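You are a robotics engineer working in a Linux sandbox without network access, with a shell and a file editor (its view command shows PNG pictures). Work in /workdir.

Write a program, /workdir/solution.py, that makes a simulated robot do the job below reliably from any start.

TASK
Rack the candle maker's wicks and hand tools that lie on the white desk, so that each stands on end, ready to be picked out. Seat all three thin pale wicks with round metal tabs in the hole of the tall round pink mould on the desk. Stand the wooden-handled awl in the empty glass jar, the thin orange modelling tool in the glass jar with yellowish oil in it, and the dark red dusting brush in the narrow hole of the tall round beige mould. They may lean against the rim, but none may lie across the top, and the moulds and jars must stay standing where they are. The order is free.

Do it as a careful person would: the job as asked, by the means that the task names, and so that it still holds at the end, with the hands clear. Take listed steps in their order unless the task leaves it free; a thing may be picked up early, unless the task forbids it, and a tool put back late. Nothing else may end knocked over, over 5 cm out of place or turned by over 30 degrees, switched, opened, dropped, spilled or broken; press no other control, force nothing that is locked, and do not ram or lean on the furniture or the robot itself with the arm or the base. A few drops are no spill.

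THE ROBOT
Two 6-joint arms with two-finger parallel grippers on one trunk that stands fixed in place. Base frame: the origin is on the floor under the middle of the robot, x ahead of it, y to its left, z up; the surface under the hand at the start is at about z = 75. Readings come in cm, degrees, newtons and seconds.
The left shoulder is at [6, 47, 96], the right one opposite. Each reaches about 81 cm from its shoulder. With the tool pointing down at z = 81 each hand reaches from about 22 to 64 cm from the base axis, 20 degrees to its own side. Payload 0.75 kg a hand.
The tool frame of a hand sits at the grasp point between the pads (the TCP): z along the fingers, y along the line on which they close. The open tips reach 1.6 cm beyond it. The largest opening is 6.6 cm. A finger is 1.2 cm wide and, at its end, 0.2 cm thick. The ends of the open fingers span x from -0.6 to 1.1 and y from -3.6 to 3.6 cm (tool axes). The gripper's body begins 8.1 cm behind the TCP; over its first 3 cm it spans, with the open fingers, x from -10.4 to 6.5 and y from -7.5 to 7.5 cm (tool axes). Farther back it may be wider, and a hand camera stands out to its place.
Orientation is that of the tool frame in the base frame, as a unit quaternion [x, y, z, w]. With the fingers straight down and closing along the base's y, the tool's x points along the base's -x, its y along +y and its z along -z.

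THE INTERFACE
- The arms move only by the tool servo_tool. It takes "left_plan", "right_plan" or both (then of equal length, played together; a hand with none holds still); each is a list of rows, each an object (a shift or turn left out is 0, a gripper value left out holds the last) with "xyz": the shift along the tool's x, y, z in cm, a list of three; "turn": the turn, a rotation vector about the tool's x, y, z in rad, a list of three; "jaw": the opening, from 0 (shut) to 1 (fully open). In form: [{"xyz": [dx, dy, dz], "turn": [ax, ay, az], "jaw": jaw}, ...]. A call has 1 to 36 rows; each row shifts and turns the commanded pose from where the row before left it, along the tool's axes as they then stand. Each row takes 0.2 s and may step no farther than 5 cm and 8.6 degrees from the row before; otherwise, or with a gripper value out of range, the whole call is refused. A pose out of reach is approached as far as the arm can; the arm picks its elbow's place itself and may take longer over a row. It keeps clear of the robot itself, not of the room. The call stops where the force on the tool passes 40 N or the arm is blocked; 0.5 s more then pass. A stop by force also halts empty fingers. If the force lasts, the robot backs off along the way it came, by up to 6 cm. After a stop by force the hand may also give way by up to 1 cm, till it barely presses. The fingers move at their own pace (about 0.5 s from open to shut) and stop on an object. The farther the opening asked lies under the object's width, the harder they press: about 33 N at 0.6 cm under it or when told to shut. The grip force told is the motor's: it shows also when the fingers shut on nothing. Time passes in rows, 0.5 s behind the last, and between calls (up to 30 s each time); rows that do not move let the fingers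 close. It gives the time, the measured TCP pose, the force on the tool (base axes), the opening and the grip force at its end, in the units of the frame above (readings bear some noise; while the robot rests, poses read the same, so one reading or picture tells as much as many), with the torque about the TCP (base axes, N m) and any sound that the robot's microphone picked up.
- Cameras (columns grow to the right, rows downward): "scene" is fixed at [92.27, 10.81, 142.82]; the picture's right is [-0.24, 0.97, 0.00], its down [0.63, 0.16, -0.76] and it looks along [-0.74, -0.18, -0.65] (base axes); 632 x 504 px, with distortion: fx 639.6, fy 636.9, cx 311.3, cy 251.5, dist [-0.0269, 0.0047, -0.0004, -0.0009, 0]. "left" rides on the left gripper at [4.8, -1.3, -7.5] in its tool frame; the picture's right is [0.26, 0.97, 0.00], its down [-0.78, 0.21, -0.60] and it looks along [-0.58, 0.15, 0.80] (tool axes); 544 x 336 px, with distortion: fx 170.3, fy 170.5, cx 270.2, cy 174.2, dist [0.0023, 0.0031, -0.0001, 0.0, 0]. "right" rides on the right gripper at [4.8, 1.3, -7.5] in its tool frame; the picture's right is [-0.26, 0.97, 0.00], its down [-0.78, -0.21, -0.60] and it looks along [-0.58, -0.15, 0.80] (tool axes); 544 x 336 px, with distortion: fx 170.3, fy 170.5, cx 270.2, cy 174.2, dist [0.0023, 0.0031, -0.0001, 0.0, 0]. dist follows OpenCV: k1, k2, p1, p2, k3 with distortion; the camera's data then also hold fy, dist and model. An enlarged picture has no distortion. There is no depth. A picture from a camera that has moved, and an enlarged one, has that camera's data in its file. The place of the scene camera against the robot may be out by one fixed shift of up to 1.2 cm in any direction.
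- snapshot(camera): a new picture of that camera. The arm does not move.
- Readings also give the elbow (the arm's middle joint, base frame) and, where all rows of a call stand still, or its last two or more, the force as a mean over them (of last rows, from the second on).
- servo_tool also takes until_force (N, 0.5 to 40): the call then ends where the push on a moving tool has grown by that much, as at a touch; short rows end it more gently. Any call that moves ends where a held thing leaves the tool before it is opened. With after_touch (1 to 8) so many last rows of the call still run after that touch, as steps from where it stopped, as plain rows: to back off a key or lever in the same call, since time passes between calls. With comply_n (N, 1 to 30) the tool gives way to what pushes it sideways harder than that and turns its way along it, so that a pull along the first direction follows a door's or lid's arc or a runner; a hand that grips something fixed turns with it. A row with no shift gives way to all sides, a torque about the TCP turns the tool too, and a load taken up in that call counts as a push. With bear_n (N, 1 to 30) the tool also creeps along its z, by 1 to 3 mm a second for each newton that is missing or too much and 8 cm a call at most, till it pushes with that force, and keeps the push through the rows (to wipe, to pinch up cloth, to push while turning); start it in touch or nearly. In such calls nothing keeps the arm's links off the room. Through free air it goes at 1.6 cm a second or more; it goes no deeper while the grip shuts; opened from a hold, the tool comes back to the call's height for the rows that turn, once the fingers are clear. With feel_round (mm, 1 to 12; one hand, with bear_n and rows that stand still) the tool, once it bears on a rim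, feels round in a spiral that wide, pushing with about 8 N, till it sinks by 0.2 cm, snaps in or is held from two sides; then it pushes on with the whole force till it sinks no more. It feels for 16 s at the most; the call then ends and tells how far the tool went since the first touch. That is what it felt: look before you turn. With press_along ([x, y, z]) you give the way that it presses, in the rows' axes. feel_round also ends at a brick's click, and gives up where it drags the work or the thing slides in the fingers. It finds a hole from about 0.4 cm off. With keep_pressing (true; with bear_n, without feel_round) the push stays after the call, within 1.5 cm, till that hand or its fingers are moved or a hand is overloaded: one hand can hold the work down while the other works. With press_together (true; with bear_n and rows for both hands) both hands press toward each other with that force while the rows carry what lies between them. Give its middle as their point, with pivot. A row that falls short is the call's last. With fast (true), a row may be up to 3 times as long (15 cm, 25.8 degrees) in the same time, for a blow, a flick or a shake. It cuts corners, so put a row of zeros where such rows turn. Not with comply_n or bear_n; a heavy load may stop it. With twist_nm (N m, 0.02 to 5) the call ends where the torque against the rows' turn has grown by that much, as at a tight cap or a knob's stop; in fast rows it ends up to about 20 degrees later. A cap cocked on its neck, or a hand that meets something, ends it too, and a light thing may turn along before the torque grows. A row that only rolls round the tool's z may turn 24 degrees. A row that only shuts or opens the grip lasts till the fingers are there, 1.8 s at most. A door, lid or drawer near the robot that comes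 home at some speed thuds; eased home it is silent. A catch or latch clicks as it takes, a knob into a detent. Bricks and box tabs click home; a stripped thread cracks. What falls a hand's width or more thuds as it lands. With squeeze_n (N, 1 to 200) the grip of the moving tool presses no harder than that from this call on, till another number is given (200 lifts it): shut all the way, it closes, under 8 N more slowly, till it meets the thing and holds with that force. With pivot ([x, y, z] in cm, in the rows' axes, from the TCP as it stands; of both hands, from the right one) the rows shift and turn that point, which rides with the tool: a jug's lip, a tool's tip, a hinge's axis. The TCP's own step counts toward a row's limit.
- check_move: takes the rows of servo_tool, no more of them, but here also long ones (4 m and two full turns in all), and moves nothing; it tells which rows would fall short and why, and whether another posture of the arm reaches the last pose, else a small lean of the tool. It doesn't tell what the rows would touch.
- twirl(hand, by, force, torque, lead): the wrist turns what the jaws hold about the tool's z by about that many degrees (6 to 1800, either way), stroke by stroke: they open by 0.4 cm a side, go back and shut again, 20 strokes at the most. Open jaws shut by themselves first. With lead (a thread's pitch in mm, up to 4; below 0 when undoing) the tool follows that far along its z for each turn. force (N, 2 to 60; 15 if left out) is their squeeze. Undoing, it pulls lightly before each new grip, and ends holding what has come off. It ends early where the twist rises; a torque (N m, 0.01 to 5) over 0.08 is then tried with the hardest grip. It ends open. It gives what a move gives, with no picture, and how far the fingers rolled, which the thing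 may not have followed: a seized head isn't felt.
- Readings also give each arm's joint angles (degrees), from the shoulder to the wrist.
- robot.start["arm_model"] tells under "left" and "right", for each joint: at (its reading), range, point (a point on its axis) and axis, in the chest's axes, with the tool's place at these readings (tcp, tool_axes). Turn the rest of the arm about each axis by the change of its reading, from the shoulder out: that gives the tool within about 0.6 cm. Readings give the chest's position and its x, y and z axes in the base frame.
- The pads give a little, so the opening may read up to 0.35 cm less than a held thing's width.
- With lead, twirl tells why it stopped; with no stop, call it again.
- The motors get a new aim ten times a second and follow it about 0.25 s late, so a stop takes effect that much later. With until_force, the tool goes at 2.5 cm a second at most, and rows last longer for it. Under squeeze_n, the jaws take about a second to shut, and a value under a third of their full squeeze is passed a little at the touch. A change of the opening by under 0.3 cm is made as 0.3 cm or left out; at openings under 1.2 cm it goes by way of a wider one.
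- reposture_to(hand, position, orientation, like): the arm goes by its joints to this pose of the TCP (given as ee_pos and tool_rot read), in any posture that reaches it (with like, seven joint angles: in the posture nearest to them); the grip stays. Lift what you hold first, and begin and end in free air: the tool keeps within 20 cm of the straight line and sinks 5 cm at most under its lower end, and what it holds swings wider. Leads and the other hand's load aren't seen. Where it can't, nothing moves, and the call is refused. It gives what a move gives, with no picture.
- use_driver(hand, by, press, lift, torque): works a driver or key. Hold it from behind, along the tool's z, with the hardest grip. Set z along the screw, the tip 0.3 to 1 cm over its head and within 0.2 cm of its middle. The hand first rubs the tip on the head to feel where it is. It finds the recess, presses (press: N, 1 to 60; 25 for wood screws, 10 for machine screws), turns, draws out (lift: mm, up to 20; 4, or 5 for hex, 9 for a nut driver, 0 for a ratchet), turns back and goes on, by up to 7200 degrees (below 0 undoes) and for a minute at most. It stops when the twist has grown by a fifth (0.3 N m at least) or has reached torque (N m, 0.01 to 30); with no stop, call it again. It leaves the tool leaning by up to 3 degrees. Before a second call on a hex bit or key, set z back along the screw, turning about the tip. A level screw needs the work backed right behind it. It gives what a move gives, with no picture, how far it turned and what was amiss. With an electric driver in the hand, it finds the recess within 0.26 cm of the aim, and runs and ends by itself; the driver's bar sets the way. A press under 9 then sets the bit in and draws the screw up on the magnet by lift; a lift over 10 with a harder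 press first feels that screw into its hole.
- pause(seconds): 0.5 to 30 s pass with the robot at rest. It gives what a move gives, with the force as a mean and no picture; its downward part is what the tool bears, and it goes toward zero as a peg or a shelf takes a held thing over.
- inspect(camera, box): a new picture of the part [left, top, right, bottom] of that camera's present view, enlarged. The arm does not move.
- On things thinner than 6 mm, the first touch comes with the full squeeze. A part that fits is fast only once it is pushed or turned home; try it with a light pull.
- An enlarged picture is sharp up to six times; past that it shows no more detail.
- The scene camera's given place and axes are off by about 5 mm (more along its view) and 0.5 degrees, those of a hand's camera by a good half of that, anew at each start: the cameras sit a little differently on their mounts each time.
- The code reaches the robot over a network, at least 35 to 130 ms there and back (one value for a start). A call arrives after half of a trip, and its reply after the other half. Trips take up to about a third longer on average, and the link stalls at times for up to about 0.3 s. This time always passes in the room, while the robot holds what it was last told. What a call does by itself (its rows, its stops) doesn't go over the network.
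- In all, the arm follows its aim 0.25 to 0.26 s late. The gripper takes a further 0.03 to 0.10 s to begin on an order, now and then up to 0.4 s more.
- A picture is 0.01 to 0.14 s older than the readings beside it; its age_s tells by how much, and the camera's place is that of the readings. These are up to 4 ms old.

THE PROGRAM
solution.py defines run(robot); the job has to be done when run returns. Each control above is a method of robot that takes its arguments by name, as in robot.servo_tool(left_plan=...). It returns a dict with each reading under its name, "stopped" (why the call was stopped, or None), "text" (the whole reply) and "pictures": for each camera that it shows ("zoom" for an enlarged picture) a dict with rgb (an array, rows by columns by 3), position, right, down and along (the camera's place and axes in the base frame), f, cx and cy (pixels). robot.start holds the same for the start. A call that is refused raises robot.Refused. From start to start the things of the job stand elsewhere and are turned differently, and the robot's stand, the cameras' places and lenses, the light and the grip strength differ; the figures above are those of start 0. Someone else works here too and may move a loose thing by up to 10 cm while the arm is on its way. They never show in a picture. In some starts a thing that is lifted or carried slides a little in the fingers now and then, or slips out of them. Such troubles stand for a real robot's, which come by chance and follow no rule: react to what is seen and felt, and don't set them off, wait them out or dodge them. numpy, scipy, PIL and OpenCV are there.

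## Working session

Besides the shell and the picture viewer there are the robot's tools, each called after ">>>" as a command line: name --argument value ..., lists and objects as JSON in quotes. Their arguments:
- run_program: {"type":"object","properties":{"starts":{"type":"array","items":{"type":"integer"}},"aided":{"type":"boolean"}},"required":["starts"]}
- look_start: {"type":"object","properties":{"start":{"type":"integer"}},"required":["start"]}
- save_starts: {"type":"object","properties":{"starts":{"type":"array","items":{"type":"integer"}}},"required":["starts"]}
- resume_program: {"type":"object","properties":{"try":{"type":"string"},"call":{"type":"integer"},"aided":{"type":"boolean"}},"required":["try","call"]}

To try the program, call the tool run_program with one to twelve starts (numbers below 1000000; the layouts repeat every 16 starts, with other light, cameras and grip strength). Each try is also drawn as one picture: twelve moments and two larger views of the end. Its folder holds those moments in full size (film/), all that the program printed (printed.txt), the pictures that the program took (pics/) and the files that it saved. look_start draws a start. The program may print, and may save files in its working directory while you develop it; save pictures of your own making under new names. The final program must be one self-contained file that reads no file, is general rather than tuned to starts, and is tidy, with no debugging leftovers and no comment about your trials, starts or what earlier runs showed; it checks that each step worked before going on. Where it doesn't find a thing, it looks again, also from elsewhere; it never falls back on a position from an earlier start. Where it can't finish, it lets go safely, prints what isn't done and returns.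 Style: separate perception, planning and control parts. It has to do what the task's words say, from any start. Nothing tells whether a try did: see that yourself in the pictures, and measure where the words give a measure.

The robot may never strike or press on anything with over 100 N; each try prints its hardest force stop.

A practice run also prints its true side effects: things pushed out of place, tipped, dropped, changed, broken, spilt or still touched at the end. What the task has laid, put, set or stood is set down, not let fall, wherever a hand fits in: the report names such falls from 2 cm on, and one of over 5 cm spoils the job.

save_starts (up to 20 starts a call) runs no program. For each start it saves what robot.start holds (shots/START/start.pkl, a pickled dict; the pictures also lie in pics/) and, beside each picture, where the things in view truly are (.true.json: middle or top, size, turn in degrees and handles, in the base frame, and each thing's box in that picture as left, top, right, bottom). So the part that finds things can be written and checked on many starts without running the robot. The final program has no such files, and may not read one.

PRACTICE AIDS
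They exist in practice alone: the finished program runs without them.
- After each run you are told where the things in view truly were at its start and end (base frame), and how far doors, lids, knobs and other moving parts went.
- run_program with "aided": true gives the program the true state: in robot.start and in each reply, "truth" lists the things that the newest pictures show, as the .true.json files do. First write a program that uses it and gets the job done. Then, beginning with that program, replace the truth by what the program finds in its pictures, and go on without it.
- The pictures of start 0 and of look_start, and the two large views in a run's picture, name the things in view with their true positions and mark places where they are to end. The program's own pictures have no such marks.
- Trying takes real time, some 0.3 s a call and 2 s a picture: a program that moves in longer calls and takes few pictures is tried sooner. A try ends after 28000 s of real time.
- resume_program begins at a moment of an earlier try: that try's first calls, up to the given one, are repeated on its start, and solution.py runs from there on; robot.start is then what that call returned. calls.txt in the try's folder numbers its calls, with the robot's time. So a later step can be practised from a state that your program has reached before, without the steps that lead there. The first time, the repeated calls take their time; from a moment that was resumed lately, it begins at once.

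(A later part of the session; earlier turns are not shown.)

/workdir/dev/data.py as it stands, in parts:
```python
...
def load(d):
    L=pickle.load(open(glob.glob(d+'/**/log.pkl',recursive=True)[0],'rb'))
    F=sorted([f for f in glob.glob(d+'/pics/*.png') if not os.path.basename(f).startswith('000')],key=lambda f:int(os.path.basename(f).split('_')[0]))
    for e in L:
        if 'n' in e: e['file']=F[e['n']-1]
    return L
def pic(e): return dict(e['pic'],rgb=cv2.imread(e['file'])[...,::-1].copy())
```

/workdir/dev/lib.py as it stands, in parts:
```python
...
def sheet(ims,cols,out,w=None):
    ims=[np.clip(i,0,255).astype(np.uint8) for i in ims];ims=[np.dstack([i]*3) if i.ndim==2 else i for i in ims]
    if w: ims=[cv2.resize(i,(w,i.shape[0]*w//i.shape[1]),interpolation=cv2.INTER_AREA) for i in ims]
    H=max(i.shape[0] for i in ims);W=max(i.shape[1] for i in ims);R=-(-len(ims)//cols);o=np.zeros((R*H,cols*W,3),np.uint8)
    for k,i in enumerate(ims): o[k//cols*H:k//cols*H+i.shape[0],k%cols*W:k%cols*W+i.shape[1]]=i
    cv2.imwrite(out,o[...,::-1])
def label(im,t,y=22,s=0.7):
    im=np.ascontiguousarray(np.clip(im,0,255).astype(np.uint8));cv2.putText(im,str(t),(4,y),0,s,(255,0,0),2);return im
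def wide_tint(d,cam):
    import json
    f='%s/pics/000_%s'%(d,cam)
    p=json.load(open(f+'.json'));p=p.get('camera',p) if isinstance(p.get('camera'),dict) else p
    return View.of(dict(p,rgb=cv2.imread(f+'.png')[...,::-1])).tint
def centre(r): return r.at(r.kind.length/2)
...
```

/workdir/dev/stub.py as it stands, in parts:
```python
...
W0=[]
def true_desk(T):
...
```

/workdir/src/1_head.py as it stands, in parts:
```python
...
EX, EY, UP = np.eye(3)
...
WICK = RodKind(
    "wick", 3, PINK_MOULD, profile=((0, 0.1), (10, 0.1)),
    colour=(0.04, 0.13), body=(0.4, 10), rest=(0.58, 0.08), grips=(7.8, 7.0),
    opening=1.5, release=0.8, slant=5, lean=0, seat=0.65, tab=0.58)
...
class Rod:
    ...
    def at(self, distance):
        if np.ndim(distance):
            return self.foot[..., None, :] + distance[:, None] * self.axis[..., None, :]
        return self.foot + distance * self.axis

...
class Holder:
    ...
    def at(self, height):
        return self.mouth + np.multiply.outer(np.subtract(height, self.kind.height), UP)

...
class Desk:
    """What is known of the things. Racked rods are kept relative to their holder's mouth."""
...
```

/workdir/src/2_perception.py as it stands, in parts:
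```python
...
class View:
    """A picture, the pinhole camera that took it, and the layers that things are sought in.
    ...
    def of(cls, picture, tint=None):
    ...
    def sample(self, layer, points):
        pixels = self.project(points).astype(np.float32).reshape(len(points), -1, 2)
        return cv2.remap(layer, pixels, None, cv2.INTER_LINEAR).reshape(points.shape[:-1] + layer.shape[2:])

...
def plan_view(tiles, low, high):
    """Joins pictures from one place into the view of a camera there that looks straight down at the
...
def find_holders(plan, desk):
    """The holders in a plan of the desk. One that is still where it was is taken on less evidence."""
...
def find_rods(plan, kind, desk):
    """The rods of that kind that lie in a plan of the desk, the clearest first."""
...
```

```bash
cd /workdir && cat src/3_planning.py
```

```text
# ======================================================================================
# Planning
# ======================================================================================

FINGERS_DOWN = np.diag([-1.0, 1.0, -1.0])
FINGERTIP = np.array([0.25, 0.0, 1.6])            # middle of the fingers' ends, tool axes
STAND_FRONT, STAND_TOP = 17.6, 83.3               # the board that carries the arms
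TURRET, TURRET_RADIUS = (6.0, 47.0, 100.0), 11.0  # top of the left arm's base; the right one is opposite
CLUTTER_FRONT, CLUTTER_TOP = 60.0, 86.0           # the back of the desk, where other things stand
HOVER = 6.0                                       # over a grasp, for the first close look
LIFT = 11.0                                       # over a grasp, before the rod is turned
GATE, ENTRY = 2.8, 1.0                            # of a rod's foot over the mouth, for a rough and a fine aim
BACK_OFF = 6.0                                    # from a rod that was let go


class Kinematics:
    """Closed-form kinematics of one arm, with the measures from the robot's own arm model.

    The joints are waist, shoulder, elbow, forearm roll, wrist pitch and wrist roll, with their
    signs turned so that both arms share the formulas."""

    MOVING = [0, 1, 3, 4, 5, 6]
    TOOL = np.array([[0.0, 0, 1], [0, 1, 0], [-1, 0, 0]])

    def __init__(self, start, hand):
        model = start["arm_model"][hand]
        point, axis = np.array(model["point"]), np.array(model["axis"])
        upper, fore, tool = point[3] - point[1], point[5] - point[3], model["tcp"] - point[5]
        self.hand = hand
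        self.shoulder = point[1] + start["chest position"]
        self.upper, self.fore, self.tool = (np.linalg.norm(v) for v in (upper, fore, tool))
        self.crook = np.arccos(upper[2] / self.upper) * np.sign(upper @ fore - upper[2] * fore[2])
        self.crook -= model["at"][1] * DEG
        self.signs = np.sign([axis[0] @ UP, 1, 1, axis[4] @ fore, 1, axis[6] @ tool])
        self.low, self.high = np.array(model["range"])[self.MOVING].T * DEG
        pose, camera = read_pose(start, hand), start["pictures"][hand]
        self.camera = (camera["position"] - pose.pos) @ pose.rot
        self.gaze = unit(camera["along"] - 0.25 * np.asarray(camera["down"])) @ pose.rot

    def from_reading(self, degrees):
        return np.array(degrees)[self.MOVING] * DEG * self.signs

    def to_reading(self, joints):
        return np.insert(joints * self.signs / DEG, 2, 0.0).tolist()

    def elbow(self, joints):
        return self.shoulder + self.upper * heading(joints[..., 0], np.pi / 2 - self.crook - joints[..., 1])

    def forward(self, joints):
        waist, shoulder, elbow, roll, pitch, twist = joints.T
        fore = turn(UP, waist) @ turn(EY, shoulder + elbow - np.pi / 2)
        hand = fore @ turn(EX, roll) @ turn(EY, pitch) @ turn(EX, twist)
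        return Pose(self.elbow(joints) + self.fore * fore[..., 0] + self.tool * hand[..., 0], hand @ self.TOOL)

    def inverse(self, pose, bend):
        """Joints for poses, with the wrist pitched to the side that bend (+1 or -1) gives."""
        x, y, z = (pose.pos - self.tool * pose.rot[..., 2] - self.shoulder).T
        waist, out = np.arctan2(y, x), np.hypot(x, y)
        span = np.hypot(out, z)
        cosine = (self.upper ** 2 + span ** 2 - self.fore ** 2) / (2 * self.upper * span)
        upper = np.arctan2(out, z) - np.arccos(np.clip(cosine, -1, 1))
        fore = np.arctan2(self.upper * np.cos(upper) - z, out - self.upper * np.sin(upper))
        wrist = np.swapaxes(turn(UP, waist) @ turn(EY, fore), -1, -2) @ pose.rot @ self.TOOL.T
        return np.stack([waist, upper - self.crook, fore + np.pi / 2 - upper + self.crook,
                         np.arctan2(bend * wrist[..., 1, 0], -bend * wrist[..., 2, 0]),
                         bend * np.arccos(np.clip(wrist[..., 0, 0], -1, 1)),
                         np.arctan2(bend * wrist[..., 0, 1], bend * wrist[..., 0, 2])], -1)

    def slack(self, joints):
        """Degrees left to the nearest joint limit, to a stretched arm or to a straight wrist."""
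        to_limit = np.minimum(joints - self.low, self.high - joints).min(-1)
        to_stretch = joints[..., 2] - self.crook - 20 * DEG
        to_straight = np.abs(joints[..., 4]) - 6 * DEG
        return np.minimum.reduce([to_limit, to_stretch, to_straight]) / DEG

    def hull(self, opening):
        """Points that outline the hand, in tool axes."""
        def box(*spans):
            grid = combinations(*(np.linspace(a, b, int(np.ceil((b - a) / 2.6)) + 1) for a, b in spans))
            return grid.T[np.any([(g == a) | (g == b) for g, (a, b) in zip(grid, spans)], 0)]

        parts = [box((-1.7, 3.0), (-7.5, 7.5), (-9.7, -7.6)),
                 box((-3.2, 2.0), (-2.5, 2.5), (-22.0, -9.7)),
                 box((-10.4, -5.3), (-2.5, 2.5), (-13.5, -9.3)),
                 box(*((c - 1.2, c + 1.2) for c in self.camera + [0.4, 0, 0]))]
        for z in (1.6, 0.9, 0.2, -0.6, -1.6, -3.0, -4.5, -6.5):
            back, front, thick = (np.interp(z, (-6.5, -4.5, 1.6), sizes)
                                  for sizes in ((-1.9, -2.2, -0.2), (2.3, 2.8, 0.7), (2.4, 2.3, 0.2)))
            outer = opening / 2 + thick
            parts.append(combinations((back, (back + front) / 2, front), (-outer, 0, outer), (z,)).T)
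        return np.vstack(parts)

    def body(self, pose, joints, opening):
        """Balls (middles, radii) round hand and forearm; they grow with what the readings may be off."""
        hull = self.hull(opening)
        hand = pose.pos[..., None, :] + hull @ np.swapaxes(pose.rot, -1, -2)
        wrist = (pose.pos - self.tool * pose.rot[..., 2])[..., None, :]
        share = np.linspace(0.1, 1, 8)[:, None]
        forearm = wrist + share * (self.elbow(joints)[..., None, :] - wrist)
        doubt = np.minimum(0.3 + 0.06 * np.linalg.norm(hull, axis=1), 1.2)
        return np.concatenate([hand, forearm], -2), np.r_[doubt, np.full(len(share), 4.0)]


def clearance(balls, desk, skip=None, touching=False):
    """Least distance of the balls from the robot's stand, the desk and all on it but the rod skip.

    With touching, the fingers (the smallest balls) may come down to the desk."""
    points, radii = balls
    x, y, z = np.moveaxis(points, -1, 0)

    def corner(a, b):
        return np.hypot(np.maximum(a, 0), np.maximum(b, 0)) + np.minimum(np.maximum(a, b), 0)

    gaps = [np.where(touching & (radii < 0.6), np.inf, z - DESK_Z),
            corner(x - STAND_FRONT, z - STAND_TOP), corner(CLUTTER_FRONT - x, z - CLUTTER_TOP) + 0.5,
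            corner(np.hypot(x - TURRET[0], np.abs(y) - TURRET[1]) - TURRET_RADIUS, z - TURRET[2])]
    for holder in desk.holders.values():
        aside = np.linalg.norm(points[..., :2] - holder.mouth[:2], axis=-1)
        gaps.append(corner(aside - holder.kind.radius, z - holder.mouth[2]))
    for rod in desk.lying + desk.standing():
        if rod is not skip:
            gaps.append(segment_distance(points, rod.foot, rod.head) - rod.kind.radius(rod.kind.grips[0]))
    return (np.minimum.reduce(gaps) - radii).min(-1)


def shortfall(value, wanted, scale):
    """A cost that is 0 from the wanted value up and 1 at scale under it."""
    return (np.maximum(wanted - value, 0) / scale) ** 2


def stations_cost(kin, stations, bend, opening, desk, **contact):
    """Cost of going straight through batches of poses; infinite where the arm can't."""
    joints = np.array([kin.inverse(pose, bend) for pose in stations])
    slack = kin.slack(joints).min(0)
    swing = np.abs(np.diff(joints, axis=0)).max((0, 2), initial=0.0)
    able = (slack > 4) & (swing < 70 * DEG)
    room = np.full(len(slack), -np.inf)
    if able.any():
        room[able] = np.min([clearance(kin.body(pose.pick(able), q[able], opening), desk, **contact)
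                             for pose, q in zip(stations, joints)], 0)
    cost = shortfall(slack, 18, 10) + shortfall(room, 0.8, 0.5) + shortfall(room, 2.5, 3) + 0.5 * swing ** 2
    return np.where(room > -0.3, cost, np.inf), joints[0]


def sight_gap(balls, eye, target):
    """How far the balls stay from the line of sight."""
    return (segment_distance(balls[0], target, eye) - balls[1]).min(-1)


class Grasp(NamedTuple):
    cost: float
    hand: str
    rod: Rod
    style: np.ndarray       # grip distance, side of the hand toward the foot, slant, roll
    pose: Pose
    joints: np.ndarray


class Seating(NamedTuple):
    cost: float
    rot: np.ndarray
    joints: np.ndarray      # at the gate
    gate: np.ndarray        # three places of the rod's foot, from the holder's mouth
    entry: np.ndarray
    seat: np.ndarray
    away: np.ndarray        # the hand's way out


def grasp_pose(rod, style):
    """The pose with the open fingers round the lying rod and down on the desk."""
    grip, side, slant, roll = style
    along = unit(level(rod.axis))
    square = np.c_[-along, np.cross(UP, along), -UP] @ turn(UP, (1 - side) * np.pi / 2)
    rot = turn(along, roll * DEG) @ turn(np.cross(UP, along), slant * DEG) @ square
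    tip_height = 0.45 * np.abs(rot[..., 2, 0]) + (rod.kind.opening / 2 + 0.2) * np.abs(rot[..., 2, 1])
    point = rod.at(grip)
    beyond = (DESK_Z + tip_height - point[..., 2]) / rot[..., 2, 2]
    return Pose(point + beyond[..., None] * rot[..., 2] - rot @ FINGERTIP, rot)


def grasp_options(kin, rod, original, desk, grips):
    """The ways for one hand to take the rod, the cheapest first."""
    kind = rod.kind
    slants = (-10, 0, 5, 10, 20) if kind.tab else (-10, 0, 10, 18, 25, 32)
    styles = combinations(grips, (1, -1), slants, (0, -5, 5, -10, 10, -16, 16))
    poses = grasp_pose(rod, styles)
    stations = [poses, poses.shifted(2.5 * UP), poses.shifted(HOVER * UP), poses.shifted(LIFT * UP)]
    cost, joints = stations_cost(kin, stations, 1, kind.opening, desk, skip=original, touching=True)
    grip, _, slant, roll = styles
    cost += 0.25 * np.abs(grip - grips[0]) + ((slant - kind.slant) / 20) ** 2 + (roll / 10) ** 2
    return [Grasp(cost[i], kin.hand, rod, styles[:, i], poses.pick(i), joints[i])
            for i in np.argsort(cost) if np.isfinite(cost[i])]


def plan_seating(kin, held, desk, eye, step=15):
    """The best way to stand the held rod (in tool axes) in its holder, in sight of the eye."""
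    kind, holder = held.kind, desk.holders[held.kind.holder]
    spin, way, bend = combinations(np.arange(0, 360, step) * DEG, np.arange(0, 360, 2 * step) * DEG, (1, -1))
    axis = heading(way, (90 - kind.lean) * DEG)
    rot = turn_between(UP, axis) @ turn(UP, spin) @ turn_between(held.axis, UP)
    seat = kind.seat * heading(way) + (holder.kind.floor - holder.kind.height) * UP
    mates = [rod for rod in desk.racked if rod.kind is kind]
    back = unit(-level(rot[..., 2]))
    entry = max(kind.seat, 0) * heading(way) + ENTRY * UP
    gate = level(entry) + GATE * UP + (2.0 if mates else 0.0) * unit(heading(way) + 0.5 * back)
    away = unit(back + 0.35 * UP)
    seated = Pose(holder.mouth + seat - rot @ held.foot, rot)
    above = seated.shifted(entry - seat)
    stations = [seated.shifted(gate - seat), above, seated, seated.shifted(BACK_OFF * away)]
    cost, joints = stations_cost(kin, stations, bend, kind.release, desk)
    able = np.isfinite(cost)
    if not able.any():
        return None
    balls = kin.body(above.pick(able), joints[able], 0.0)
    cost[able] += 2 * np.minimum(shortfall(sight_gap(balls, eye, holder.mouth + 3 * UP), 2.5, 2), 1)
    if kind.count > 1:      # they go round the hole, so that the last place is left on the hand's side
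        previous = unit(level(mates[-1].foot)) if mates else back
        cost += 10 * (1 - np.sum(heading(way - 2 * np.pi / kind.count) * previous, -1))
    else:
        cost += 0.3 * (1 - heading(way) @ EX)
    best = np.argmin(cost)
    return Seating(cost[best], rot[best], joints[best], gate[best], entry[best], seat[best], away[best])


def plan_grasp(kins, rod, desk, eye):
    """The grasp that serves best both to take the rod and to stand it in its holder."""
    best = None
    for kin, way in itertools.product(kins, [rod, rod.reversed()] if rod.kind.reversible else [rod]):
        tried = set()
        for grasp in grasp_options(kin, way, rod, desk, rod.kind.grips):
            hold = tuple(grasp.style[1:3])
            if hold in tried or (best and grasp.cost >= best.cost):
                continue
            tried.add(hold)
            seating = plan_seating(kin, way.in_tool(grasp.pose), desk, eye, step=30)
            if seating:
                cost = grasp.cost + seating.cost + 0.1 * np.abs(seating.joints - grasp.joints).sum()
                if not best or cost < best.cost:
                    best = grasp._replace(cost=cost)
    return best


def plan_viewpoint(kin, target, desk, other, eyes, steepness=36):
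    """Joints from which the hand's camera sees the target past the other arm's balls, and from
    another side than the eyes that already look at it."""
    toward = np.arctan2(*(kin.shoulder - target)[1::-1])
    azimuth, elevation, distance, roll, bend = combinations(
        toward + np.arange(-90, 91, 15) * DEG, (steepness + np.array([-9, 0, 9, 20])) * DEG, (27, 33, 40),
        np.array([0, 180]) * DEG, (1, -1))
    outward = heading(azimuth, elevation)
    rot = (turn(outward, roll) @ turn(UP, azimuth + np.pi) @ turn(EY, elevation) @ kin.TOOL
           @ turn_between(kin.gaze, UP))
    camera = target + distance[:, None] * outward
    poses = Pose(camera - rot @ kin.camera, rot)
    cost, joints = stations_cost(kin, [poses], bend, FULL_OPENING, desk)
    cost += 0.03 * distance + ((elevation - steepness * DEG) / (25 * DEG)) ** 2 + 0.1 * np.abs(joints[:, 3:]).sum(1)
    for eye in eyes:
        cost += 4 * (outward @ unit(eye - target)) ** 4
    for i in np.flatnonzero(np.isfinite(cost)):
        balls = kin.body(poses.pick(i), joints[i], FULL_OPENING)
        apart = balls_apart(balls, other)
        cost[i] += shortfall(apart, 8, 2) + shortfall(clearance(balls, desk), 4, 2) if apart > 3 else np.inf
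        cost[i] += 5 * np.minimum(shortfall(sight_gap(other, camera[i], target), 2.5, 2), 1)
        for rod in desk.standing():
            if np.linalg.norm(level(rod.foot - target)) > 4:
                stem = rod.at(np.linspace(0, rod.kind.length, 12))
                cost[i] += shortfall(sight_gap((stem, 0.5), camera[i], target), 3, 2.5)
    return joints[np.argmin(cost)] if np.isfinite(cost).any() else None


def plan_rest(kin, eye):
    """Joints with which the arm hides the least of the desk from the eye and is out of the other's way."""
    side = np.sign(kin.shoulder[1])
    pos = combinations((8, 16, 24, 32, 40), side * np.array([24, 32, 42, 52, 60]), (102, 110)).T
    poses = Pose(pos, np.tile(FINGERS_DOWN, (len(pos), 1, 1)))
    cost, joints = stations_cost(kin, [poses], 1, FULL_OPENING, Desk())
    cost += shortfall(np.linalg.norm(level(pos - kin.shoulder), axis=1), 22, 1)
    cost += 0.02 * np.linalg.norm(pos - [24, side * 32, 102], axis=1)
    spots = combinations(np.arange(22, 60, 4), np.arange(-46, 42, 4), (DESK_Z + 2,)).T[:, None]
    for i in np.flatnonzero(cost < 10):
        cost[i] += 0.2 * np.sum(sight_gap(kin.body(poses.pick(i), joints[i], FULL_OPENING), eye, spots) < 1.5)
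    return joints[np.argmin(cost)]


def balls_apart(a, b):
    gaps = np.linalg.norm(a[0][..., ::2, None, :] - b[0][::2], axis=-1)
    return (gaps - a[1][::2, None] - b[1][::2]).min()


def plan_transit(kin, start, goal, opening, desk, other, held=None):
    """Joints along a free way between two postures. The wrist turns evenly while the tool goes
    straight over the desk, in an arch no higher than it needs."""
    ends = kin.forward(np.array([start, goal])).pos
    best, best_room = None, -np.inf
    for rise, pull in ((0, 0), (4, 0), (8, 0), (13, 0), (8, 8), (19, 0), (13, 14)):
        steps = max(np.abs(goal - start).max() / (5 * DEG), (np.linalg.norm(ends[1] - ends[0]) + 3 * rise) / 2.5)
        share = np.linspace(0, 1, int(steps) + 3)[:, None]
        bulge = rise * UP + pull * unit(level(kin.shoulder - ends.mean(0)))
        done = share * share * (3 - 2 * share) if rise else share
        track = ends[0] + done * (ends[1] - ends[0]) + np.sin(np.pi * share) * bulge
        joints = start + done * (goal - start)
        for _ in range(8):
            pos = kin.forward(joints).pos
            slope = np.stack([(kin.forward(joints + 1e-4 * e).pos - pos) / 1e-4 for e in np.eye(6)[:3]], -1)
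            across = np.swapaxes(slope, 1, 2)
            change = np.linalg.solve(across @ slope + 20 * np.eye(3), across @ (track - pos)[..., None])
            joints[:, :3] += np.clip(change[..., 0], -0.2, 0.2)
            joints[:, 2] = np.clip(joints[:, 2], kin.crook + 20 * DEG, kin.high[2] - 5 * DEG)
        poses = kin.forward(joints)
        points, radii = kin.body(poses, joints, opening)
        if held:
            stem = held.at(np.linspace(0, held.kind.length, 8))
            points = np.concatenate([points, poses.pos[:, None] + stem @ np.swapaxes(poses.rot, 1, 2)], 1)
            radii = np.r_[radii, np.full(len(stem), 1.0)]
        room = clearance((points, radii), desk)
        wanted = np.minimum(2.5, np.minimum(room[0] + 15 * share, room[-1] + 15 * (1 - share)) - 0.3)[:, 0]
        spare = min((room - wanted).min(), balls_apart((points[::2], radii), other) - 3)
        if spare > best_room:
            best, best_room = joints, spare
        if spare >= 0:
            break
    return best
```

```bash
cd /workdir && cat src/4_control.py src/5_job.py
```

```text
# ======================================================================================
# Control
# ======================================================================================

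FULL_OPENING = 6.6
MAX_ROWS = 36


class Setback(Exception):
    """A step did not work out; the job takes a new look at the desk and tries again."""


def read_pose(reply, hand):
    return Pose(np.array(reply[f"{hand}_ee_pos"], float), Rotation.from_quat(reply[f"{hand}_tool_rot"]).as_matrix())


def turn_vector(a, b):
    """The rotation vector from the axes a to b, in the axes a."""
    return Rotation.from_matrix(np.swapaxes(a, -1, -2) @ b).as_rotvec()


class Arm:
    """Moves one arm. Rows build on the commanded pose, which the soft joints trail, so that pose
    is kept beside the measured one."""

    def __init__(self, robot, hand):
        self.robot, self.hand = robot, hand
        self.kin = Kinematics(robot.start, hand)
        self.reply = robot.start
        self.command = self.pose
        self.trace = []

    @property
    def pose(self):
        return read_pose(self.reply, self.hand)

    @property
    def joints(self):
        return self.kin.from_reading(self.reply[f"{self.hand}_joint angles"])

    @property
    def gap(self):
        return self.reply[f"{self.hand}_finger_gap"]

    @property
    def push(self):
        return self.reply[f"{self.hand}_ft_force"][2]

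    def body(self):
        return self.kin.body(self.pose, self.joints, self.gap)

    def _send(self, rows, **options):
        self.reply = self.robot.servo_tool(**{f"{self.hand}_plan": rows}, **options)
        if self.reply["stopped"]:
            self.command = self.pose
            raise Setback(self.reply["stopped"])

    def follow(self, poses, **options):
        """Commands the poses one after the other, a row each."""
        for first in range(0, len(poses), MAX_ROWS):
            part = poses[first:first + MAX_ROWS]
            self._send([{"xyz": ((b.pos - a.pos) @ a.rot).tolist(), "turn": turn_vector(a.rot, b.rot).tolist()}
                        for a, b in zip([self.command] + part, part)], **options)
            self.command, pose = part[-1], self.pose
            if (np.linalg.norm(pose.pos - self.command.pos) > 3.0
                    or np.linalg.norm(turn_vector(pose.rot, self.command.rot)) > 8 * DEG):
                self.command = pose
                raise Setback(f"the {self.hand} arm fell short of its aim")

    def shift(self, by, rot=None, step=2.0, **options):
        """Moves the commanded pose along a straight line, and turns it to rot."""
        start = self.command
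        twist = turn_vector(start.rot, start.rot if rot is None else rot)
        rows = int(max(np.linalg.norm(by) / step, np.linalg.norm(twist) / (6 * DEG))) + 1
        self.follow([Pose(start.pos + share * by, start.rot @ turn(twist, share))
                     for share in np.arange(1, rows + 1) / rows], **options)

    def move(self, pose, step=2.0):
        self.shift(pose.pos - self.command.pos, pose.rot, step)

    def settle(self, target, point=np.zeros(3), within=0.12, tries=3):
        """Brings a point of the tool to the target by its readings, making up for friction and sag."""
        for _ in range(tries):
            error = target - self.pose.pos - self.pose.rot @ point
            if np.linalg.norm(error * [1, 1, 0.5]) < within:
                return
            self.shift(error, step=1.0)

    def travel(self, joints):
        """Follows a way given in joint angles, in rows of a gentle pace."""
        poses = self.kin.forward(joints)
        effort = np.max([np.linalg.norm(np.diff(poses.pos, axis=0), axis=1) / 3.5,
                         np.linalg.norm(turn_vector(poses.rot[:-1], poses.rot[1:]), axis=1) / (7.5 * DEG),
                         np.abs(np.diff(joints, axis=0)).max(1) / (9 * DEG)], 0)
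        spent = np.r_[0, np.cumsum(effort + 1e-6)]
        marks = np.linspace(0, spent[-1], int(spent[-1]) + 2)[1:]
        poses = self.kin.forward(np.array([np.interp(marks, spent, column) for column in joints.T]).T)
        self.follow([poses.pick(i) for i in range(len(marks))])
        if np.abs(self.joints - joints[-1]).max() > 45 * DEG:
            self.reposture(joints[-1])

    def reposture(self, joints):
        pose = self.kin.forward(joints)
        self.reply = self.robot.reposture_to(
            hand=self.hand, position=pose.pos.tolist(), like=self.kin.to_reading(joints),
            orientation=Rotation.from_matrix(pose.rot).as_quat().tolist())
        self.command = self.pose if self.reply["stopped"] else pose

    def commanded_joints(self):
        return min((self.kin.inverse(self.command, bend) for bend in (1, -1)),
                   key=lambda joints: np.abs(joints - self.joints).sum())

    def set_jaws(self, opening, wait=0, **options):
        self._send([{"jaw": min(opening / FULL_OPENING, 1.0)}] + [{}] * wait, **options)

    def feel_down(self, target, beyond, point=np.zeros(3), step=0.3):
        """Lowers a point of the tool in steps over the target, at most so far beyond it. Tells
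        whether it met something on the way; the hand then rests on that without pressing."""
        def place():
            return self.pose.pos + self.pose.rot @ point

        stalls = 0
        while place()[2] > target[2] - beyond + step / 2:
            before, push = place(), self.push
            self.shift(0.5 * level(target - before) - step * UP)
            self.trace.append('%.2f/%.2f/%.0f' % (place()[2] - target[2], self.pose.pos[2] - self.command.pos[2], self.push))
            stalls = stalls + 1 if before[2] - place()[2] < 0.25 * step else 0
            pressing = self.push > (10 if stalls > 1 else max(push + 6, 12) if stalls else 22)
            if pressing or self.pose.pos[2] - self.command.pos[2] > 2.2:
                self.shift(self.pose.pos - self.command.pos)
                return True
        return False


# ======================================================================================
# The job
# ======================================================================================

class Job:
    def __init__(self, robot):
        self.robot = robot
        self.arms = {hand: Arm(robot, hand) for hand in HANDS}
        self.eyes = Eyes(robot)
        self.desk = Desk()
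        self.rests = {hand: plan_rest(arm.kin, self.eyes.scene_place) for hand, arm in self.arms.items()}

    def other(self, arm):
        return next(each for each in self.arms.values() if each is not arm)

    def go_to(self, arm, joints, held=None):
        start = arm.commanded_joints()
        if np.abs(start - joints).max() > 0.5 * DEG:
            arm.travel(plan_transit(arm.kin, start, joints, arm.gap, self.desk, self.other(arm).body(), held))

    def rest(self, arm):
        self.go_to(arm, self.rests[arm.hand])

    def pick(self, grasp):
        arm, kind, rod = self.arms[grasp.hand], grasp.rod.kind, grasp.rod
        self.go_to(arm, arm.kin.inverse(grasp.pose.shifted(HOVER * UP), 1))
        arm.set_jaws(FULL_OPENING)
        rod = self.eyes.close_look(arm.hand, rod, 3.5)
        arm.set_jaws(kind.opening)
        pose = grasp_pose(rod, grasp.style)
        arm.move(pose.shifted(2.2 * UP))
        arm.settle(pose.pos + 2.0 * UP, within=0.25, tries=1)
        rod = self.eyes.close_look(arm.hand, rod, 1.2)
        pose = grasp_pose(rod, grasp.style)
        arm.shift(pose.pos + 0.9 * UP - arm.pose.pos, step=0.6)
        arm.trace.clear()
        if not arm.feel_down(pose.pos, 1.6):
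            raise Setback("the fingers did not meet the desk")
        self.log('touch', *arm.trace, arm.pose.pos - pose.pos, arm.reply[arm.hand + '_ft_force'])
        held = rod.shifted((arm.pose.pos[2] - pose.pos[2]) * UP).in_tool(arm.pose)
        arm.set_jaws(0.0, wait=1)
        g, f = arm.gap, arm.push
        arm.shift(LIFT * UP + max(30 - pose.pos[0], 0) * EX)
        self.log('shut', g, f, 'lifted', arm.gap)
        if arm.gap < 0.04:
            raise Setback("empty")
        return Rod(kind, held.foot * [1, 0, 1], unit(held.axis * [1, 0, 1]))

    def seat(self, arm, held):
        kind, helper = held.kind, self.other(arm)
        holder = self.desk.holders[kind.holder]
        plan = plan_seating(arm.kin, held, self.desk, self.eyes.scene_place)
        self.log('seating %.1f' % plan.cost, (plan.joints / DEG).round(), plan.rot[:, 2], plan.seat)
        self.go_to(arm, plan.joints, held)
        view = plan_viewpoint(helper.kin, holder.mouth + 1.5 * UP, self.desk, arm.body(), [self.eyes.scene_place])
        helper.set_jaws(FULL_OPENING)
        self.go_to(helper, view)
        for i in range(2):
            found, rod = self.eyes.aim(helper.hand, holder, held.in_base(arm.pose))
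            if np.linalg.norm(found.mouth - holder.mouth) > 2.5:
                self.desk.holders[kind.holder] = found
                arm.shift(5 * UP)
                self.rest(helper)
                return self.seat(arm, held)
            holder = found
            self.log('aim', (rod.foot - held.in_base(arm.pose).foot) @ arm.pose.rot, rod.foot - holder.mouth - plan.entry)
            held = rod.in_tool(arm.pose)
            arm.settle(holder.mouth + plan.entry, held.foot)
        arm.trace.clear()
        met = arm.feel_down(holder.mouth + plan.seat, 1.5 if kind is BRUSH else 0.0, held.foot, step=0.5)
        self.log('down', met, *arm.trace[-4:], held.in_base(arm.pose).foot - holder.mouth - plan.seat)
        self.eyes.note(kind)
        arm.set_jaws(kind.release, wait=2)
        self.desk.racked.append(held.in_base(arm.pose).shifted(-holder.mouth))
        arm.shift(BACK_OFF * plan.away, step=1.0)
        self.rest(arm)
        self.eyes.check(helper.hand, holder, kind)
        self.eyes.note(kind)
        self.rest(helper)

    def log(self, *a):
        print('  ', *a)

    def run(self):
        for arm in self.arms.values():
            self.rest(arm)
        for _ in range(9):
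            self.eyes.survey(self.desk)
            if not self.desk.lying:
                break
            rod = min(self.desk.lying, key=lambda rod: ROD_KINDS.index(rod.kind))
            grasp = plan_grasp([arm.kin for arm in self.arms.values()], rod, self.desk, self.eyes.scene_place)
            print(rod.kind.name, rod.middle, '%.1f' % grasp.cost, grasp.hand, grasp.style, (grasp.joints / DEG).round())
            arm = self.arms[grasp.hand]
            try:
                held = self.pick(grasp)
                self.desk.lying.remove(rod)
                self.seat(arm, held)
            except Setback as e:
                print('SETBACK', e)
                arm.set_jaws(rod.kind.opening)
                arm.shift(5 * UP)
                self.rest(arm)
                self.rest(self.other(arm))


def run(robot):
    Job(robot).run()
```

```bash
cd /workdir && cat dev/stub.py dev/truth.py dev/aided.sh dev/lib.py dev/data.py dev/show.py dev/t_survey.py dev/t_aim.py
```

```text
import pickle
np.set_printoptions(precision=2,suppress=True,linewidth=200)
NAMES={'tabbed wick':WICK,'wooden awl':AWL,'orange modelling tool':MODELLING_TOOL,'dusting brush':BRUSH}
W0=[]
def true_desk(T):
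    d=Desk();jars=sorted([o for o in T if o['name']=='empty candle jar'],key=lambda o:o['centre'][1])
    for o in T:
        c=np.array(o['centre'])
        k={'tall pink tulip mould':PINK_MOULD,'tall rosebud mould':BEIGE_MOULD}.get(o['name'])
        if o['name']=='empty candle jar': k=OIL_JAR if EMPTY_JAR in d.holders else EMPTY_JAR
        if k: d.holders[k]=Holder(k,np.r_[c[:2],75+k.height])
        k=NAMES.get(o['name'])
        if k and 74<c[2]<77:
            u=heading(o['yaw']*DEG)
            if k is AWL: u=-u
            if k is WICK:
                u=heading((o['yaw']+90)*DEG);u=u*np.sign(u[0])*(1 if c[2]>75.35 else -1)
            if len(W0)<3: W0.append((c,u))
            else: u=u*np.sign(u@min(W0,key=lambda w:np.linalg.norm(w[0]-c))[1])
            d.lying.append(lying_rod(k,c+u*(np.mean(k.body)-k.length/2),u))
    return d
class Rec:
    def __init__(s,robot): s.r=robot;s.start=robot.start;s.Refused=robot.Refused;s.truth=robot.start.get('truth');s.n=0;s.log=[];s.state=robot.start
    def __getattr__(s,name):
        def call(**k):
            r=getattr(s.r,name)(**k)
            if r.get('truth'): s.truth=r['truth']
            if 'time_s' in r: s.state=r
            if r.get('pictures'): s.n+=1
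            return r
        return call
class Eyes:
    def __init__(s,robot):
        s.robot=robot;s.scene_place=robot.start['pictures']['scene']['position']
    def rec(s,tag,cam,r,**k):
        p=list(r['pictures'].values())[0]
        s.robot.log.append(dict(tag=tag,cam=cam,n=s.robot.n,pic={a:b for a,b in p.items() if a!='rgb'},truth=s.full,state={a:b for a,b in s.robot.state.items() if a not in('pictures','truth','text')},**k))
        pickle.dump(s.robot.log,open('log.pkl','wb'))
    def all(s):
        s.full=s.robot.snapshot(camera='scene')['truth'];return s.full
    def px(s,c,P):
        q=P-c['position'];w=np.maximum(q@c['along'],1);return np.c_[c['f']*(q@c['right'])/w+c['cx'],c['f']*(q@c['down'])/w+c['cy']]
    def zoom(s,tag,cam,P,m,**k):
        c=s.robot.start['pictures']['scene'] if cam=='scene' else s.robot.snapshot(camera=cam)['pictures'][cam]
        P=(np.array(P)[:,None]+m*np.vstack([np.eye(3),-np.eye(3)])).reshape(-1,3);u=s.px(c,P);H,W=c['rgb'].shape[:2]
        b=np.clip(np.r_[u.min(0),u.max(0)],0,[W,H,W,H]).astype(int).tolist()
        s.rec(tag,cam,s.robot.inspect(camera=cam,box=b),**k)
    def survey(s,desk):
        d=true_desk(s.all());desk.holders=d.holders;desk.lying=d.lying
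        if len(d.lying) in(6,3,0):
            c=s.robot.start['pictures']['scene']
            u=s.px(c,combinations(np.arange(19,64,2),np.arange(-52,48,2),(75,)).T);u=u[(u>0).all(1)&(u<[632,504]).all(1)]
            for x in range(4):
                for y in range(4):
                    b=[x*140,y*112,x*140+212,y*112+168]
                    if ((u>np.add(b[:2],[30*(x>0),25*(y>0)]))&(u<np.subtract(b[2:],[30*(x<3),25*(y<3)]))).all(1).any(): s.rec('tile%d'%len(d.lying),'scene',s.robot.inspect(camera='scene',box=b))
    def close_look(s,hand,rod,reach):
        d=true_desk(s.all());k=dict(kind=rod.kind.name,foot=rod.foot,axis=rod.axis,reach=reach)
        s.rec('close',hand,s.robot.snapshot(camera=hand),**k);s.zoom('closez',hand,[rod.foot,rod.head],reach,**k)
        r=min([r for r in d.lying if r.kind is rod.kind],key=lambda r:np.linalg.norm(r.middle-rod.middle))
        if np.linalg.norm(r.middle-rod.middle)>1: raise Setback('moved')
        return r if r.axis@rod.axis>0 else lying_rod(r.kind,r.middle,-r.axis)
    def aim(s,hand,holder,rod):
        T=s.all();h=true_desk(T).holders[holder.kind]
        for cam in('scene',hand): s.zoom('aim',cam,[h.at(2),rod.at(8)],5 if cam=='scene' else 6.5,kind=rod.kind.name,foot=rod.foot,axis=rod.axis)
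        c=min([np.array(o['centre']) for o in T if NAMES.get(o['name']) is rod.kind],key=lambda c:np.linalg.norm(c-rod.middle))
        return h,rod.shifted(c-rod.middle)
    def check(s,hand,h,kind):
        s.all()
        for cam in('scene',hand): s.zoom('check',cam,[h.at(3),h.at(kind.length-3)],7,kind=kind.name)
    def note(s,kind):
        T=s.all();h=true_desk(T).holders[kind.holder]
        print('     true',*['%s t%s f%s'%(np.array(o['centre'])-h.mouth,o['tilt'],o['foot_top_z']) for o in T if NAMES.get(o['name']) is kind and o['centre'][2]>77])
import pickle
np.set_printoptions(precision=2,suppress=True,linewidth=200)
NAMES={'tabbed wick':WICK,'wooden awl':AWL,'orange modelling tool':MODELLING_TOOL,'dusting brush':BRUSH}
W0=[]
def true_desk(T):
    d=Desk();jars=sorted([o for o in T if o['name']=='empty candle jar'],key=lambda o:o['centre'][1])
    for o in T:
        c=np.array(o['centre'])
        k={'tall pink tulip mould':PINK_MOULD,'tall rosebud mould':BEIGE_MOULD}.get(o['name'])
        if o['name']=='empty candle jar': k=OIL_JAR if EMPTY_JAR in d.holders else EMPTY_JAR
        if k: d.holders[k]=Holder(k,np.r_[c[:2],75+k.height])
        k=NAMES.get(o['name'])
        if k and 74<c[2]<77:
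            u=heading(o['yaw']*DEG)
            if k is AWL: u=-u
            if k is WICK:
                u=heading((o['yaw']+90)*DEG);u=u*np.sign(u[0])*(1 if c[2]>75.35 else -1)
            if len(W0)<3: W0.append((c,u))
            else: u=u*np.sign(u@min(W0,key=lambda w:np.linalg.norm(w[0]-c))[1])
            d.lying.append(lying_rod(k,c+u*(np.mean(k.body)-k.length/2),u))
    return d
cd /workdir; cat src/1_head.py dev/stub.py src/3_planning.py src/4_control.py src/5_job.py > solution.py
cat >> solution.py <<'F'
def run(robot):
    import contextlib
    with open('out.txt','w') as f, contextlib.redirect_stdout(f): Job(Rec(robot)).run()
F
import sys,time,glob;sys.path.insert(0,'/workdir/dev')
from data import *
exec(compile(''.join(open('/workdir/'+f).read() for f in ['src/1_head.py','dev/truth.py','src/2_perception.py','src/3_planning.py','src/4_control.py']),'all','exec'))
def sheet(ims,cols,out,w=None):
    ims=[np.clip(i,0,255).astype(np.uint8) for i in ims];ims=[np.dstack([i]*3) if i.ndim==2 else i for i in ims]
    if w: ims=[cv2.resize(i,(w,i.shape[0]*w//i.shape[1]),interpolation=cv2.INTER_AREA) for i in ims]
    H=max(i.shape[0] for i in ims);W=max(i.shape[1] for i in ims);R=-(-len(ims)//cols);o=np.zeros((R*H,cols*W,3),np.uint8)
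    for k,i in enumerate(ims): o[k//cols*H:k//cols*H+i.shape[0],k%cols*W:k%cols*W+i.shape[1]]=i
    cv2.imwrite(out,o[...,::-1])
def label(im,t,y=22,s=0.7):
    im=np.ascontiguousarray(np.clip(im,0,255).astype(np.uint8));cv2.putText(im,str(t),(4,y),0,s,(255,0,0),2);return im
def wide_tint(d,cam):
    import json
    f='%s/pics/000_%s'%(d,cam)
    p=json.load(open(f+'.json'));p=p.get('camera',p) if isinstance(p.get('camera'),dict) else p
    return View.of(dict(p,rgb=cv2.imread(f+'.png')[...,::-1])).tint
def centre(r): return r.at(r.kind.length/2)
def draw_rod(im,v,r,c=(0,0,255)):
    s=np.linspace(0,r.kind.length,40);side=unit(np.cross(r.axis,r.foot-v.place));R=r.kind.radius(s)[:,None]+(0.15 if r.kind.tab else 0)
    P=v.project(np.r_[r.at(s)+R*side,(r.at(s)-R*side)[::-1]]);cv2.polylines(im,[np.int32(P*16)],True,c,1,cv2.LINE_AA,4)
    P=v.project(arc(r.foot[None],side[None],np.cross(side,r.axis)[None],r.kind.tab or .1,np.arange(0,360,20))[0]);cv2.polylines(im,[np.int32(P*16)],True,(0,200,0),1,cv2.LINE_AA,4)
def draw_holder(im,v,h,c=(0,0,255)):
    for r,z in((h.kind.hole,0),(h.kind.radius,0),(h.kind.radius,h.kind.height)):
        P=v.project(h.mouth-z*UP+r*heading(np.arange(0,360,10)*DEG))
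        for p in P: cv2.circle(im,tuple(np.int32(p*16)),12,c,-1,cv2.LINE_AA,4)
import pickle,glob,cv2,os
def load(d):
    L=pickle.load(open(glob.glob(d+'/**/log.pkl',recursive=True)[0],'rb'))
    F=sorted([f for f in glob.glob(d+'/pics/*.png') if not os.path.basename(f).startswith('000')],key=lambda f:int(os.path.basename(f).split('_')[0]))
    for e in L:
        if 'n' in e: e['file']=F[e['n']-1]
    return L
def pic(e): return dict(e['pic'],rgb=cv2.imread(e['file'])[...,::-1].copy())
import sys,subprocess;sys.path.insert(0,'dev')
from data import *
# show.py out cols width run filter-expr
out,cols,w,run,ex=sys.argv[1:6]
F=[]
for r in run.split(','):
    L=load('runs/'+r)
    F+=[e['file'] for i,e in enumerate(L) if eval(ex,dict(i=i,tag=e['tag'],cam=e['cam'],kind=e.get('kind','')))]
if len(sys.argv)>6: F=eval('F['+sys.argv[6]+']')
subprocess.run(['python','dev/mont.py',out,cols,w]+F)
import sys;sys.path.insert(0,'dev')
from lib import *
R=['009_start0','010_start1','013_start2','009_start3','010_start4','010_start5']+['013_start%d'%i for i in range(6,17)]
if sys.argv[1:]: R=[R[int(i)] for i in sys.argv[1:]]
ims=[]
for r in R:
    L=load('runs/'+r);tint=wide_tint('runs/'+r,'scene');T=[View.of(pic(e),tint) for e in L if e['tag']=='tile6'];W0.clear();d=true_desk(L[0]['truth'])
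    t=time.time();v=plan_view(T,(17,-56),(72,52));im=label(v.rgb,r,50,2);o=r[9:]
    H=find_holders(v,Desk());sh=H[PINK_MOULD].mouth-d.holders[PINK_MOULD].mouth
    for k,f in H.items():
        o+=' |%s %.2f(%.1f)'%(k.name[0],f.score,np.linalg.norm(f.mouth-d.holders[k].mouth-sh));draw_holder(im,v,f)
        o+='/%.2f'%max([0]+[g.score for g in seek_holders(v,k,[]) if all(np.linalg.norm(g.mouth-h.mouth)>5.5 for h in (H.values() if k.glass else [f]))])
    for k in ROD_KINDS:
        F=find_rods(v,k,Desk(H));o+=' |'+k.name[0]
        for f in F[:k.count]:
            x=min((x for x in d.lying if x.kind is k),key=lambda x:np.linalg.norm(centre(f)-centre(x)))
            o+=' %.2f(%.1f,%.2f)'%(f.score,np.linalg.norm(centre(f)-centre(x)-sh),f.margin*(np.sign(f.axis@x.axis) if k.tab else 1));draw_rod(im,v,f)
        o+='/%.2f'%(F[k.count].score if len(F)>k.count else 0)
    print(o.replace('0.','.'),round(time.time()-t,1));ims.append(im)
sheet(ims,3 if len(ims)>4 else 1,'tmp/a.png',660 if len(ims)>4 else None)
import sys;sys.path.insert(0,'dev')
from lib import *
K={k.name:k for k in ROD_KINDS};ims=[]
for r in sys.argv[1:]:
    L=[e for e in load('runs/'+r) if e['tag']=='aim'];tint={c:wide_tint('runs/'+r,c) for c in('scene','left','right')}
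    for a,b in zip(L[::2],L[1::2]):
        k=K[a['kind']];h=true_desk(a['truth']).holders[k.holder];rod=Rod(k,a['foot'],a['axis']);S=[];o=k.name[:4];t=time.time()
        tr=min([x for x in a['truth'] if NAMES.get(x['name']) is k],key=lambda x:np.linalg.norm(x['centre']-centre(rod)))
        for e in(a,b):
            v=View.of(pic(e),tint[e['cam']]);p=pin(v,h,3.5);im=label(v.rgb,len(ims));ims.append(im);draw_holder(im,v,v.seen);o+=' |h%.2f %s'%(v.seen.score,(v.seen.mouth-h.mouth)[:2].round(1))
            if p: f=fit_held(p,rod,2);draw_rod(im,p,f);o+=' r%.2f'%f.score;S.append((p,f,0.01 if e is a else 0.06))
        f,d=fuse(S,rod,h.mouth)
        print(o,'err',centre(f)-tr['centre'],'doubt %.2f mis %.1f'%(d,f.score),'tilt %.1f'%np.degrees(np.arccos(f.axis[2])),tr['tilt'] if k.tab else '',round(time.time()-t,1))
sheet(ims[:24],4,'tmp/b.png',480)
```

View /workdir/start0/pics/000_scene.png

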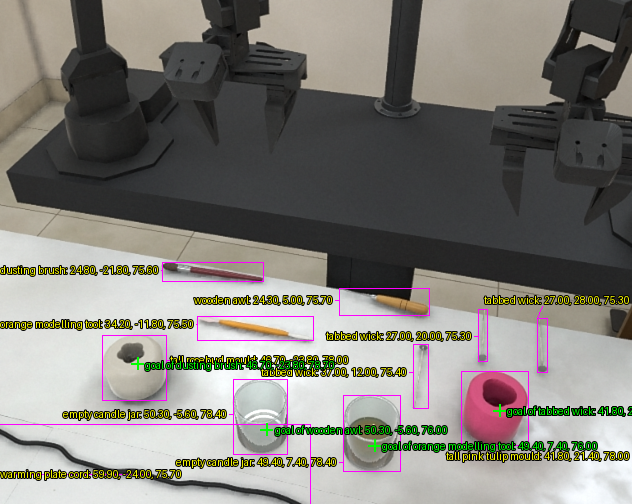

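```bash
cd /workdir && time python dev/t_survey.py
```

```text
0 |p .99(.0)/.00 |b .93(.3)/.61 |j .95(.2)/.00 |e .81(.2)/.00 |w .85(.1,.26) .72(.1,.23) .65(.4,.17)/.32 |m 1.03(.3,.01)/.29 |a 1.10(.4,.26)/.59 |b 1.10(.3,.15)/.25 1.3
1 |p .99(.0)/.00 |b .92(.5)/.62 |j .91(.1)/.00 |e .82(.2)/.00 |w .78(.1,.15) .75(.1,.21) .74(.2,.14)/.28 |m 1.03(.4,.03)/.33 |a 1.07(.2,.26)/.60 |b 1.08(.5,.28)/.25 1.3
2 |p 1.04(.0)/.00 |b .90(.8)/.54 |j .98(.3)/.56 |e .87(.5)/.56 |w .93(.5,.16) .88(.4,.22) .87(.5,.15)/.29 |m .59(.8,.02)/.30 |a 1.06(.7,.25)/.23 |b .96(1.9,.08)/.35 1.2
3 |p 1.02(.0)/.00 |b .91(.9)/.59 |j .79(.5)/.71 |e .85(.5)/.71 |w .95(.2,.14) .92(.3,.23) .76(.2,.17)/.30 |m 1.04(1.2,.01)/.30 |a 1.08(.4,.24)/.62 |b 1.02(1.8,.23)/.31 1.3
4 |p 1.03(.0)/.00 |b .93(.5)/.46 |j .95(.2)/.00 |e .85(.3)/.00 |w .83(.2,.25) .76(.3,.20) .74(.2,.22)/.32 |m 1.07(.8,.01)/.44 |a 1.06(.4,.21)/.76 |b 1.07(.7,.31)/.33 1.2
5 |p 1.03(.0)/.00 |b .93(.1)/.53 |j .95(.1)/.55 |e .92(.2)/.55 |w .83(.1,.03) .83(.1,.10) .72(.0,.05)/.38 |m 1.04(.2,.00)/.43 |a 1.08(.2,.21)/.78 |b 1.01(.3,.20)/.28 1.4
6 |p 1.04(.0)/.00 |b .92(.6)/.50 |j .96(.3)/.00 |e .88(.3)/.00 |w .95(.3,.32) .76(.2,.22) .75(.2,.20)/.35 |m 1.05(.8,.01)/.40 |a 1.08(.7,.24)/.69 |b .97(1.4,.12)/.35 1.3
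7 |p .94(.0)/.00 |b .92(.3)/.64 |j .90(.2)/.54 |e .82(.2)/.54 |w .67(.2,.25) .67(.6,-.35) .67(.7,-.20)/.28 |m 1.04(.4,.00)/.36 |a 1.05(.5,.20)/.70 |b 1.08(.5,.28)/.27 1.4
8 |p 1.03(.0)/.00 |b .93(.6)/.69 |j .93(.0)/.00 |e .99(.3)/.00 |w .78(.1,.18) .74(.1,.20) .73(.2,.20)/.27 |m 1.04(.5,.01)/.44 |a 1.06(.2,.24)/.59 |b 1.10(.4,.28)/.24 1.4
9 |p .94(.0)/.00 |b .91(.9)/.72 |j .83(.3)/.57 |e .86(.7)/.57 |w .89(.3,.29) .88(.1,.20) .73(.2,-.06)/.45 |m 1.08(.8,.03)/.36 |a 1.04(.5,.19)/.39 |b 1.05(1.3,.33)/.28 1.5
10 |p .90(.0)/.04 |b .92(.6)/.60 |j .94(.4)/.47 |e .85(.7)/.47 |w .85(.4,.57) .70(.3,-.20) .69(.3,-.34)/.43 |m 1.04(.9,.02)/.47 |a 1.07(1.0,.21)/.33 |b 1.10(.9,.27)/.41 1.4
11 |p 1.02(.0)/.00 |b .93(.6)/.57 |j .97(.1)/.00 |e .97(.3)/.00 |w .82(.3,.25) .72(.2,.20) .70(.2,.16)/.51 |m 1.06(.2,.00)/.33 |a 1.06(.3,.23)/.35 |b 1.07(.3,.31)/.25 1.6
12 |p .99(.0)/.08 |b .93(.2)/.57 |j .94(.1)/.00 |e .97(.2)/.00 |w .89(.1,.30) .72(.1,.17) .70(.1,.19)/.41 |m 1.05(.2,.01)/.40 |a 1.08(.1,.27)/.53 |b 1.07(.3,.31)/.25 1.6
13 |p .98(.0)/.00 |b .92(.5)/.62 |j .92(.4)/.00 |e .88(.4)/.00 |w .82(.4,.27) .76(.5,.10) .75(.6,.09)/.41 |m 1.05(.7,.00)/.36 |a 1.08(.7,.25)/.66 |b 1.08(.9,.27)/.27 1.4
14 |p 1.02(.0)/.12 |b .93(.4)/.76 |j .78(.2)/.57 |e .79(.3)/.57 |w 1.03(.1,.37) .89(.2,.24) .84(.2,.19)/.32 |m 1.02(.4,.02)/.45 |a 1.08(.3,.22)/.44 |b 1.09(.4,.34)/.31 1.3
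15 |p 1.04(.0)/.02 |b .94(.3)/.56 |j .91(.2)/.57 |e .87(.3)/.57 |w 1.00(.3,.25) .89(.2,.23) .73(.3,.18)/.29 |m 1.05(.3,.02)/.24 |a .99(.2,.17)/.60 |b 1.00(.9,.22)/.34 1.3
16 |p 1.00(.0)/.00 |b .94(.6)/.55 |j .96(.2)/.00 |e .92(.3)/.00 |w .86(.2,.23) .75(.2,.26) .72(.1,.23)/.32 |m 1.04(.4,.00)/.29 |a 1.09(.3,.24)/.20 |b 1.10(.6,.15)/.29 1.3
real	0m25.526s
user	0m31.095s
sys	0m0.284s
```

```bash
cd /workdir && cat > dev/t_wick.py <<'F'
import sys;sys.path.insert(0,'dev')
from lib import *
R=['009_start0','010_start1','013_start2','009_start3','010_start4','010_start5']+['013_start%d'%i for i in range(6,17)]
ims=[]
for r in R:
    L=load('runs/'+r);tint=wide_tint('runs/'+r,'scene');T=[View.of(pic(e),tint) for e in L if e['tag']=='tile6'];W0.clear();d=true_desk(L[0]['truth'])
    v=plan_view(T,(17,-56),(72,52));H=find_holders(v,Desk())
    for f in find_rods(v,WICK,Desk(H))[:3]:
        x=min((x for x in d.lying if x.kind is WICK),key=lambda x:np.linalg.norm(centre(f)-centre(x)))
        side=np.cross(UP,f.axis)
        P=f.at(np.arange(-2,12,1/32))[None]+np.arange(-1.4,1.4,1/32)[:,None,None]*side
        tr=min([o for o in L[0]['truth'] if o['name']=='tabbed wick'],key=lambda o:np.linalg.norm(o['centre']-centre(x)))
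        ims.append(label(v.sample(v.rgb,P),'%s %+.2f z%.2f t%s'%(r[9:],f.margin*np.sign(f.axis@x.axis),tr['centre'][2],tr['tilt']),16,0.55))
sheet(ims,3,'tmp/a.png')
F
python dev/t_wick.py
```

```text
(no output)
```

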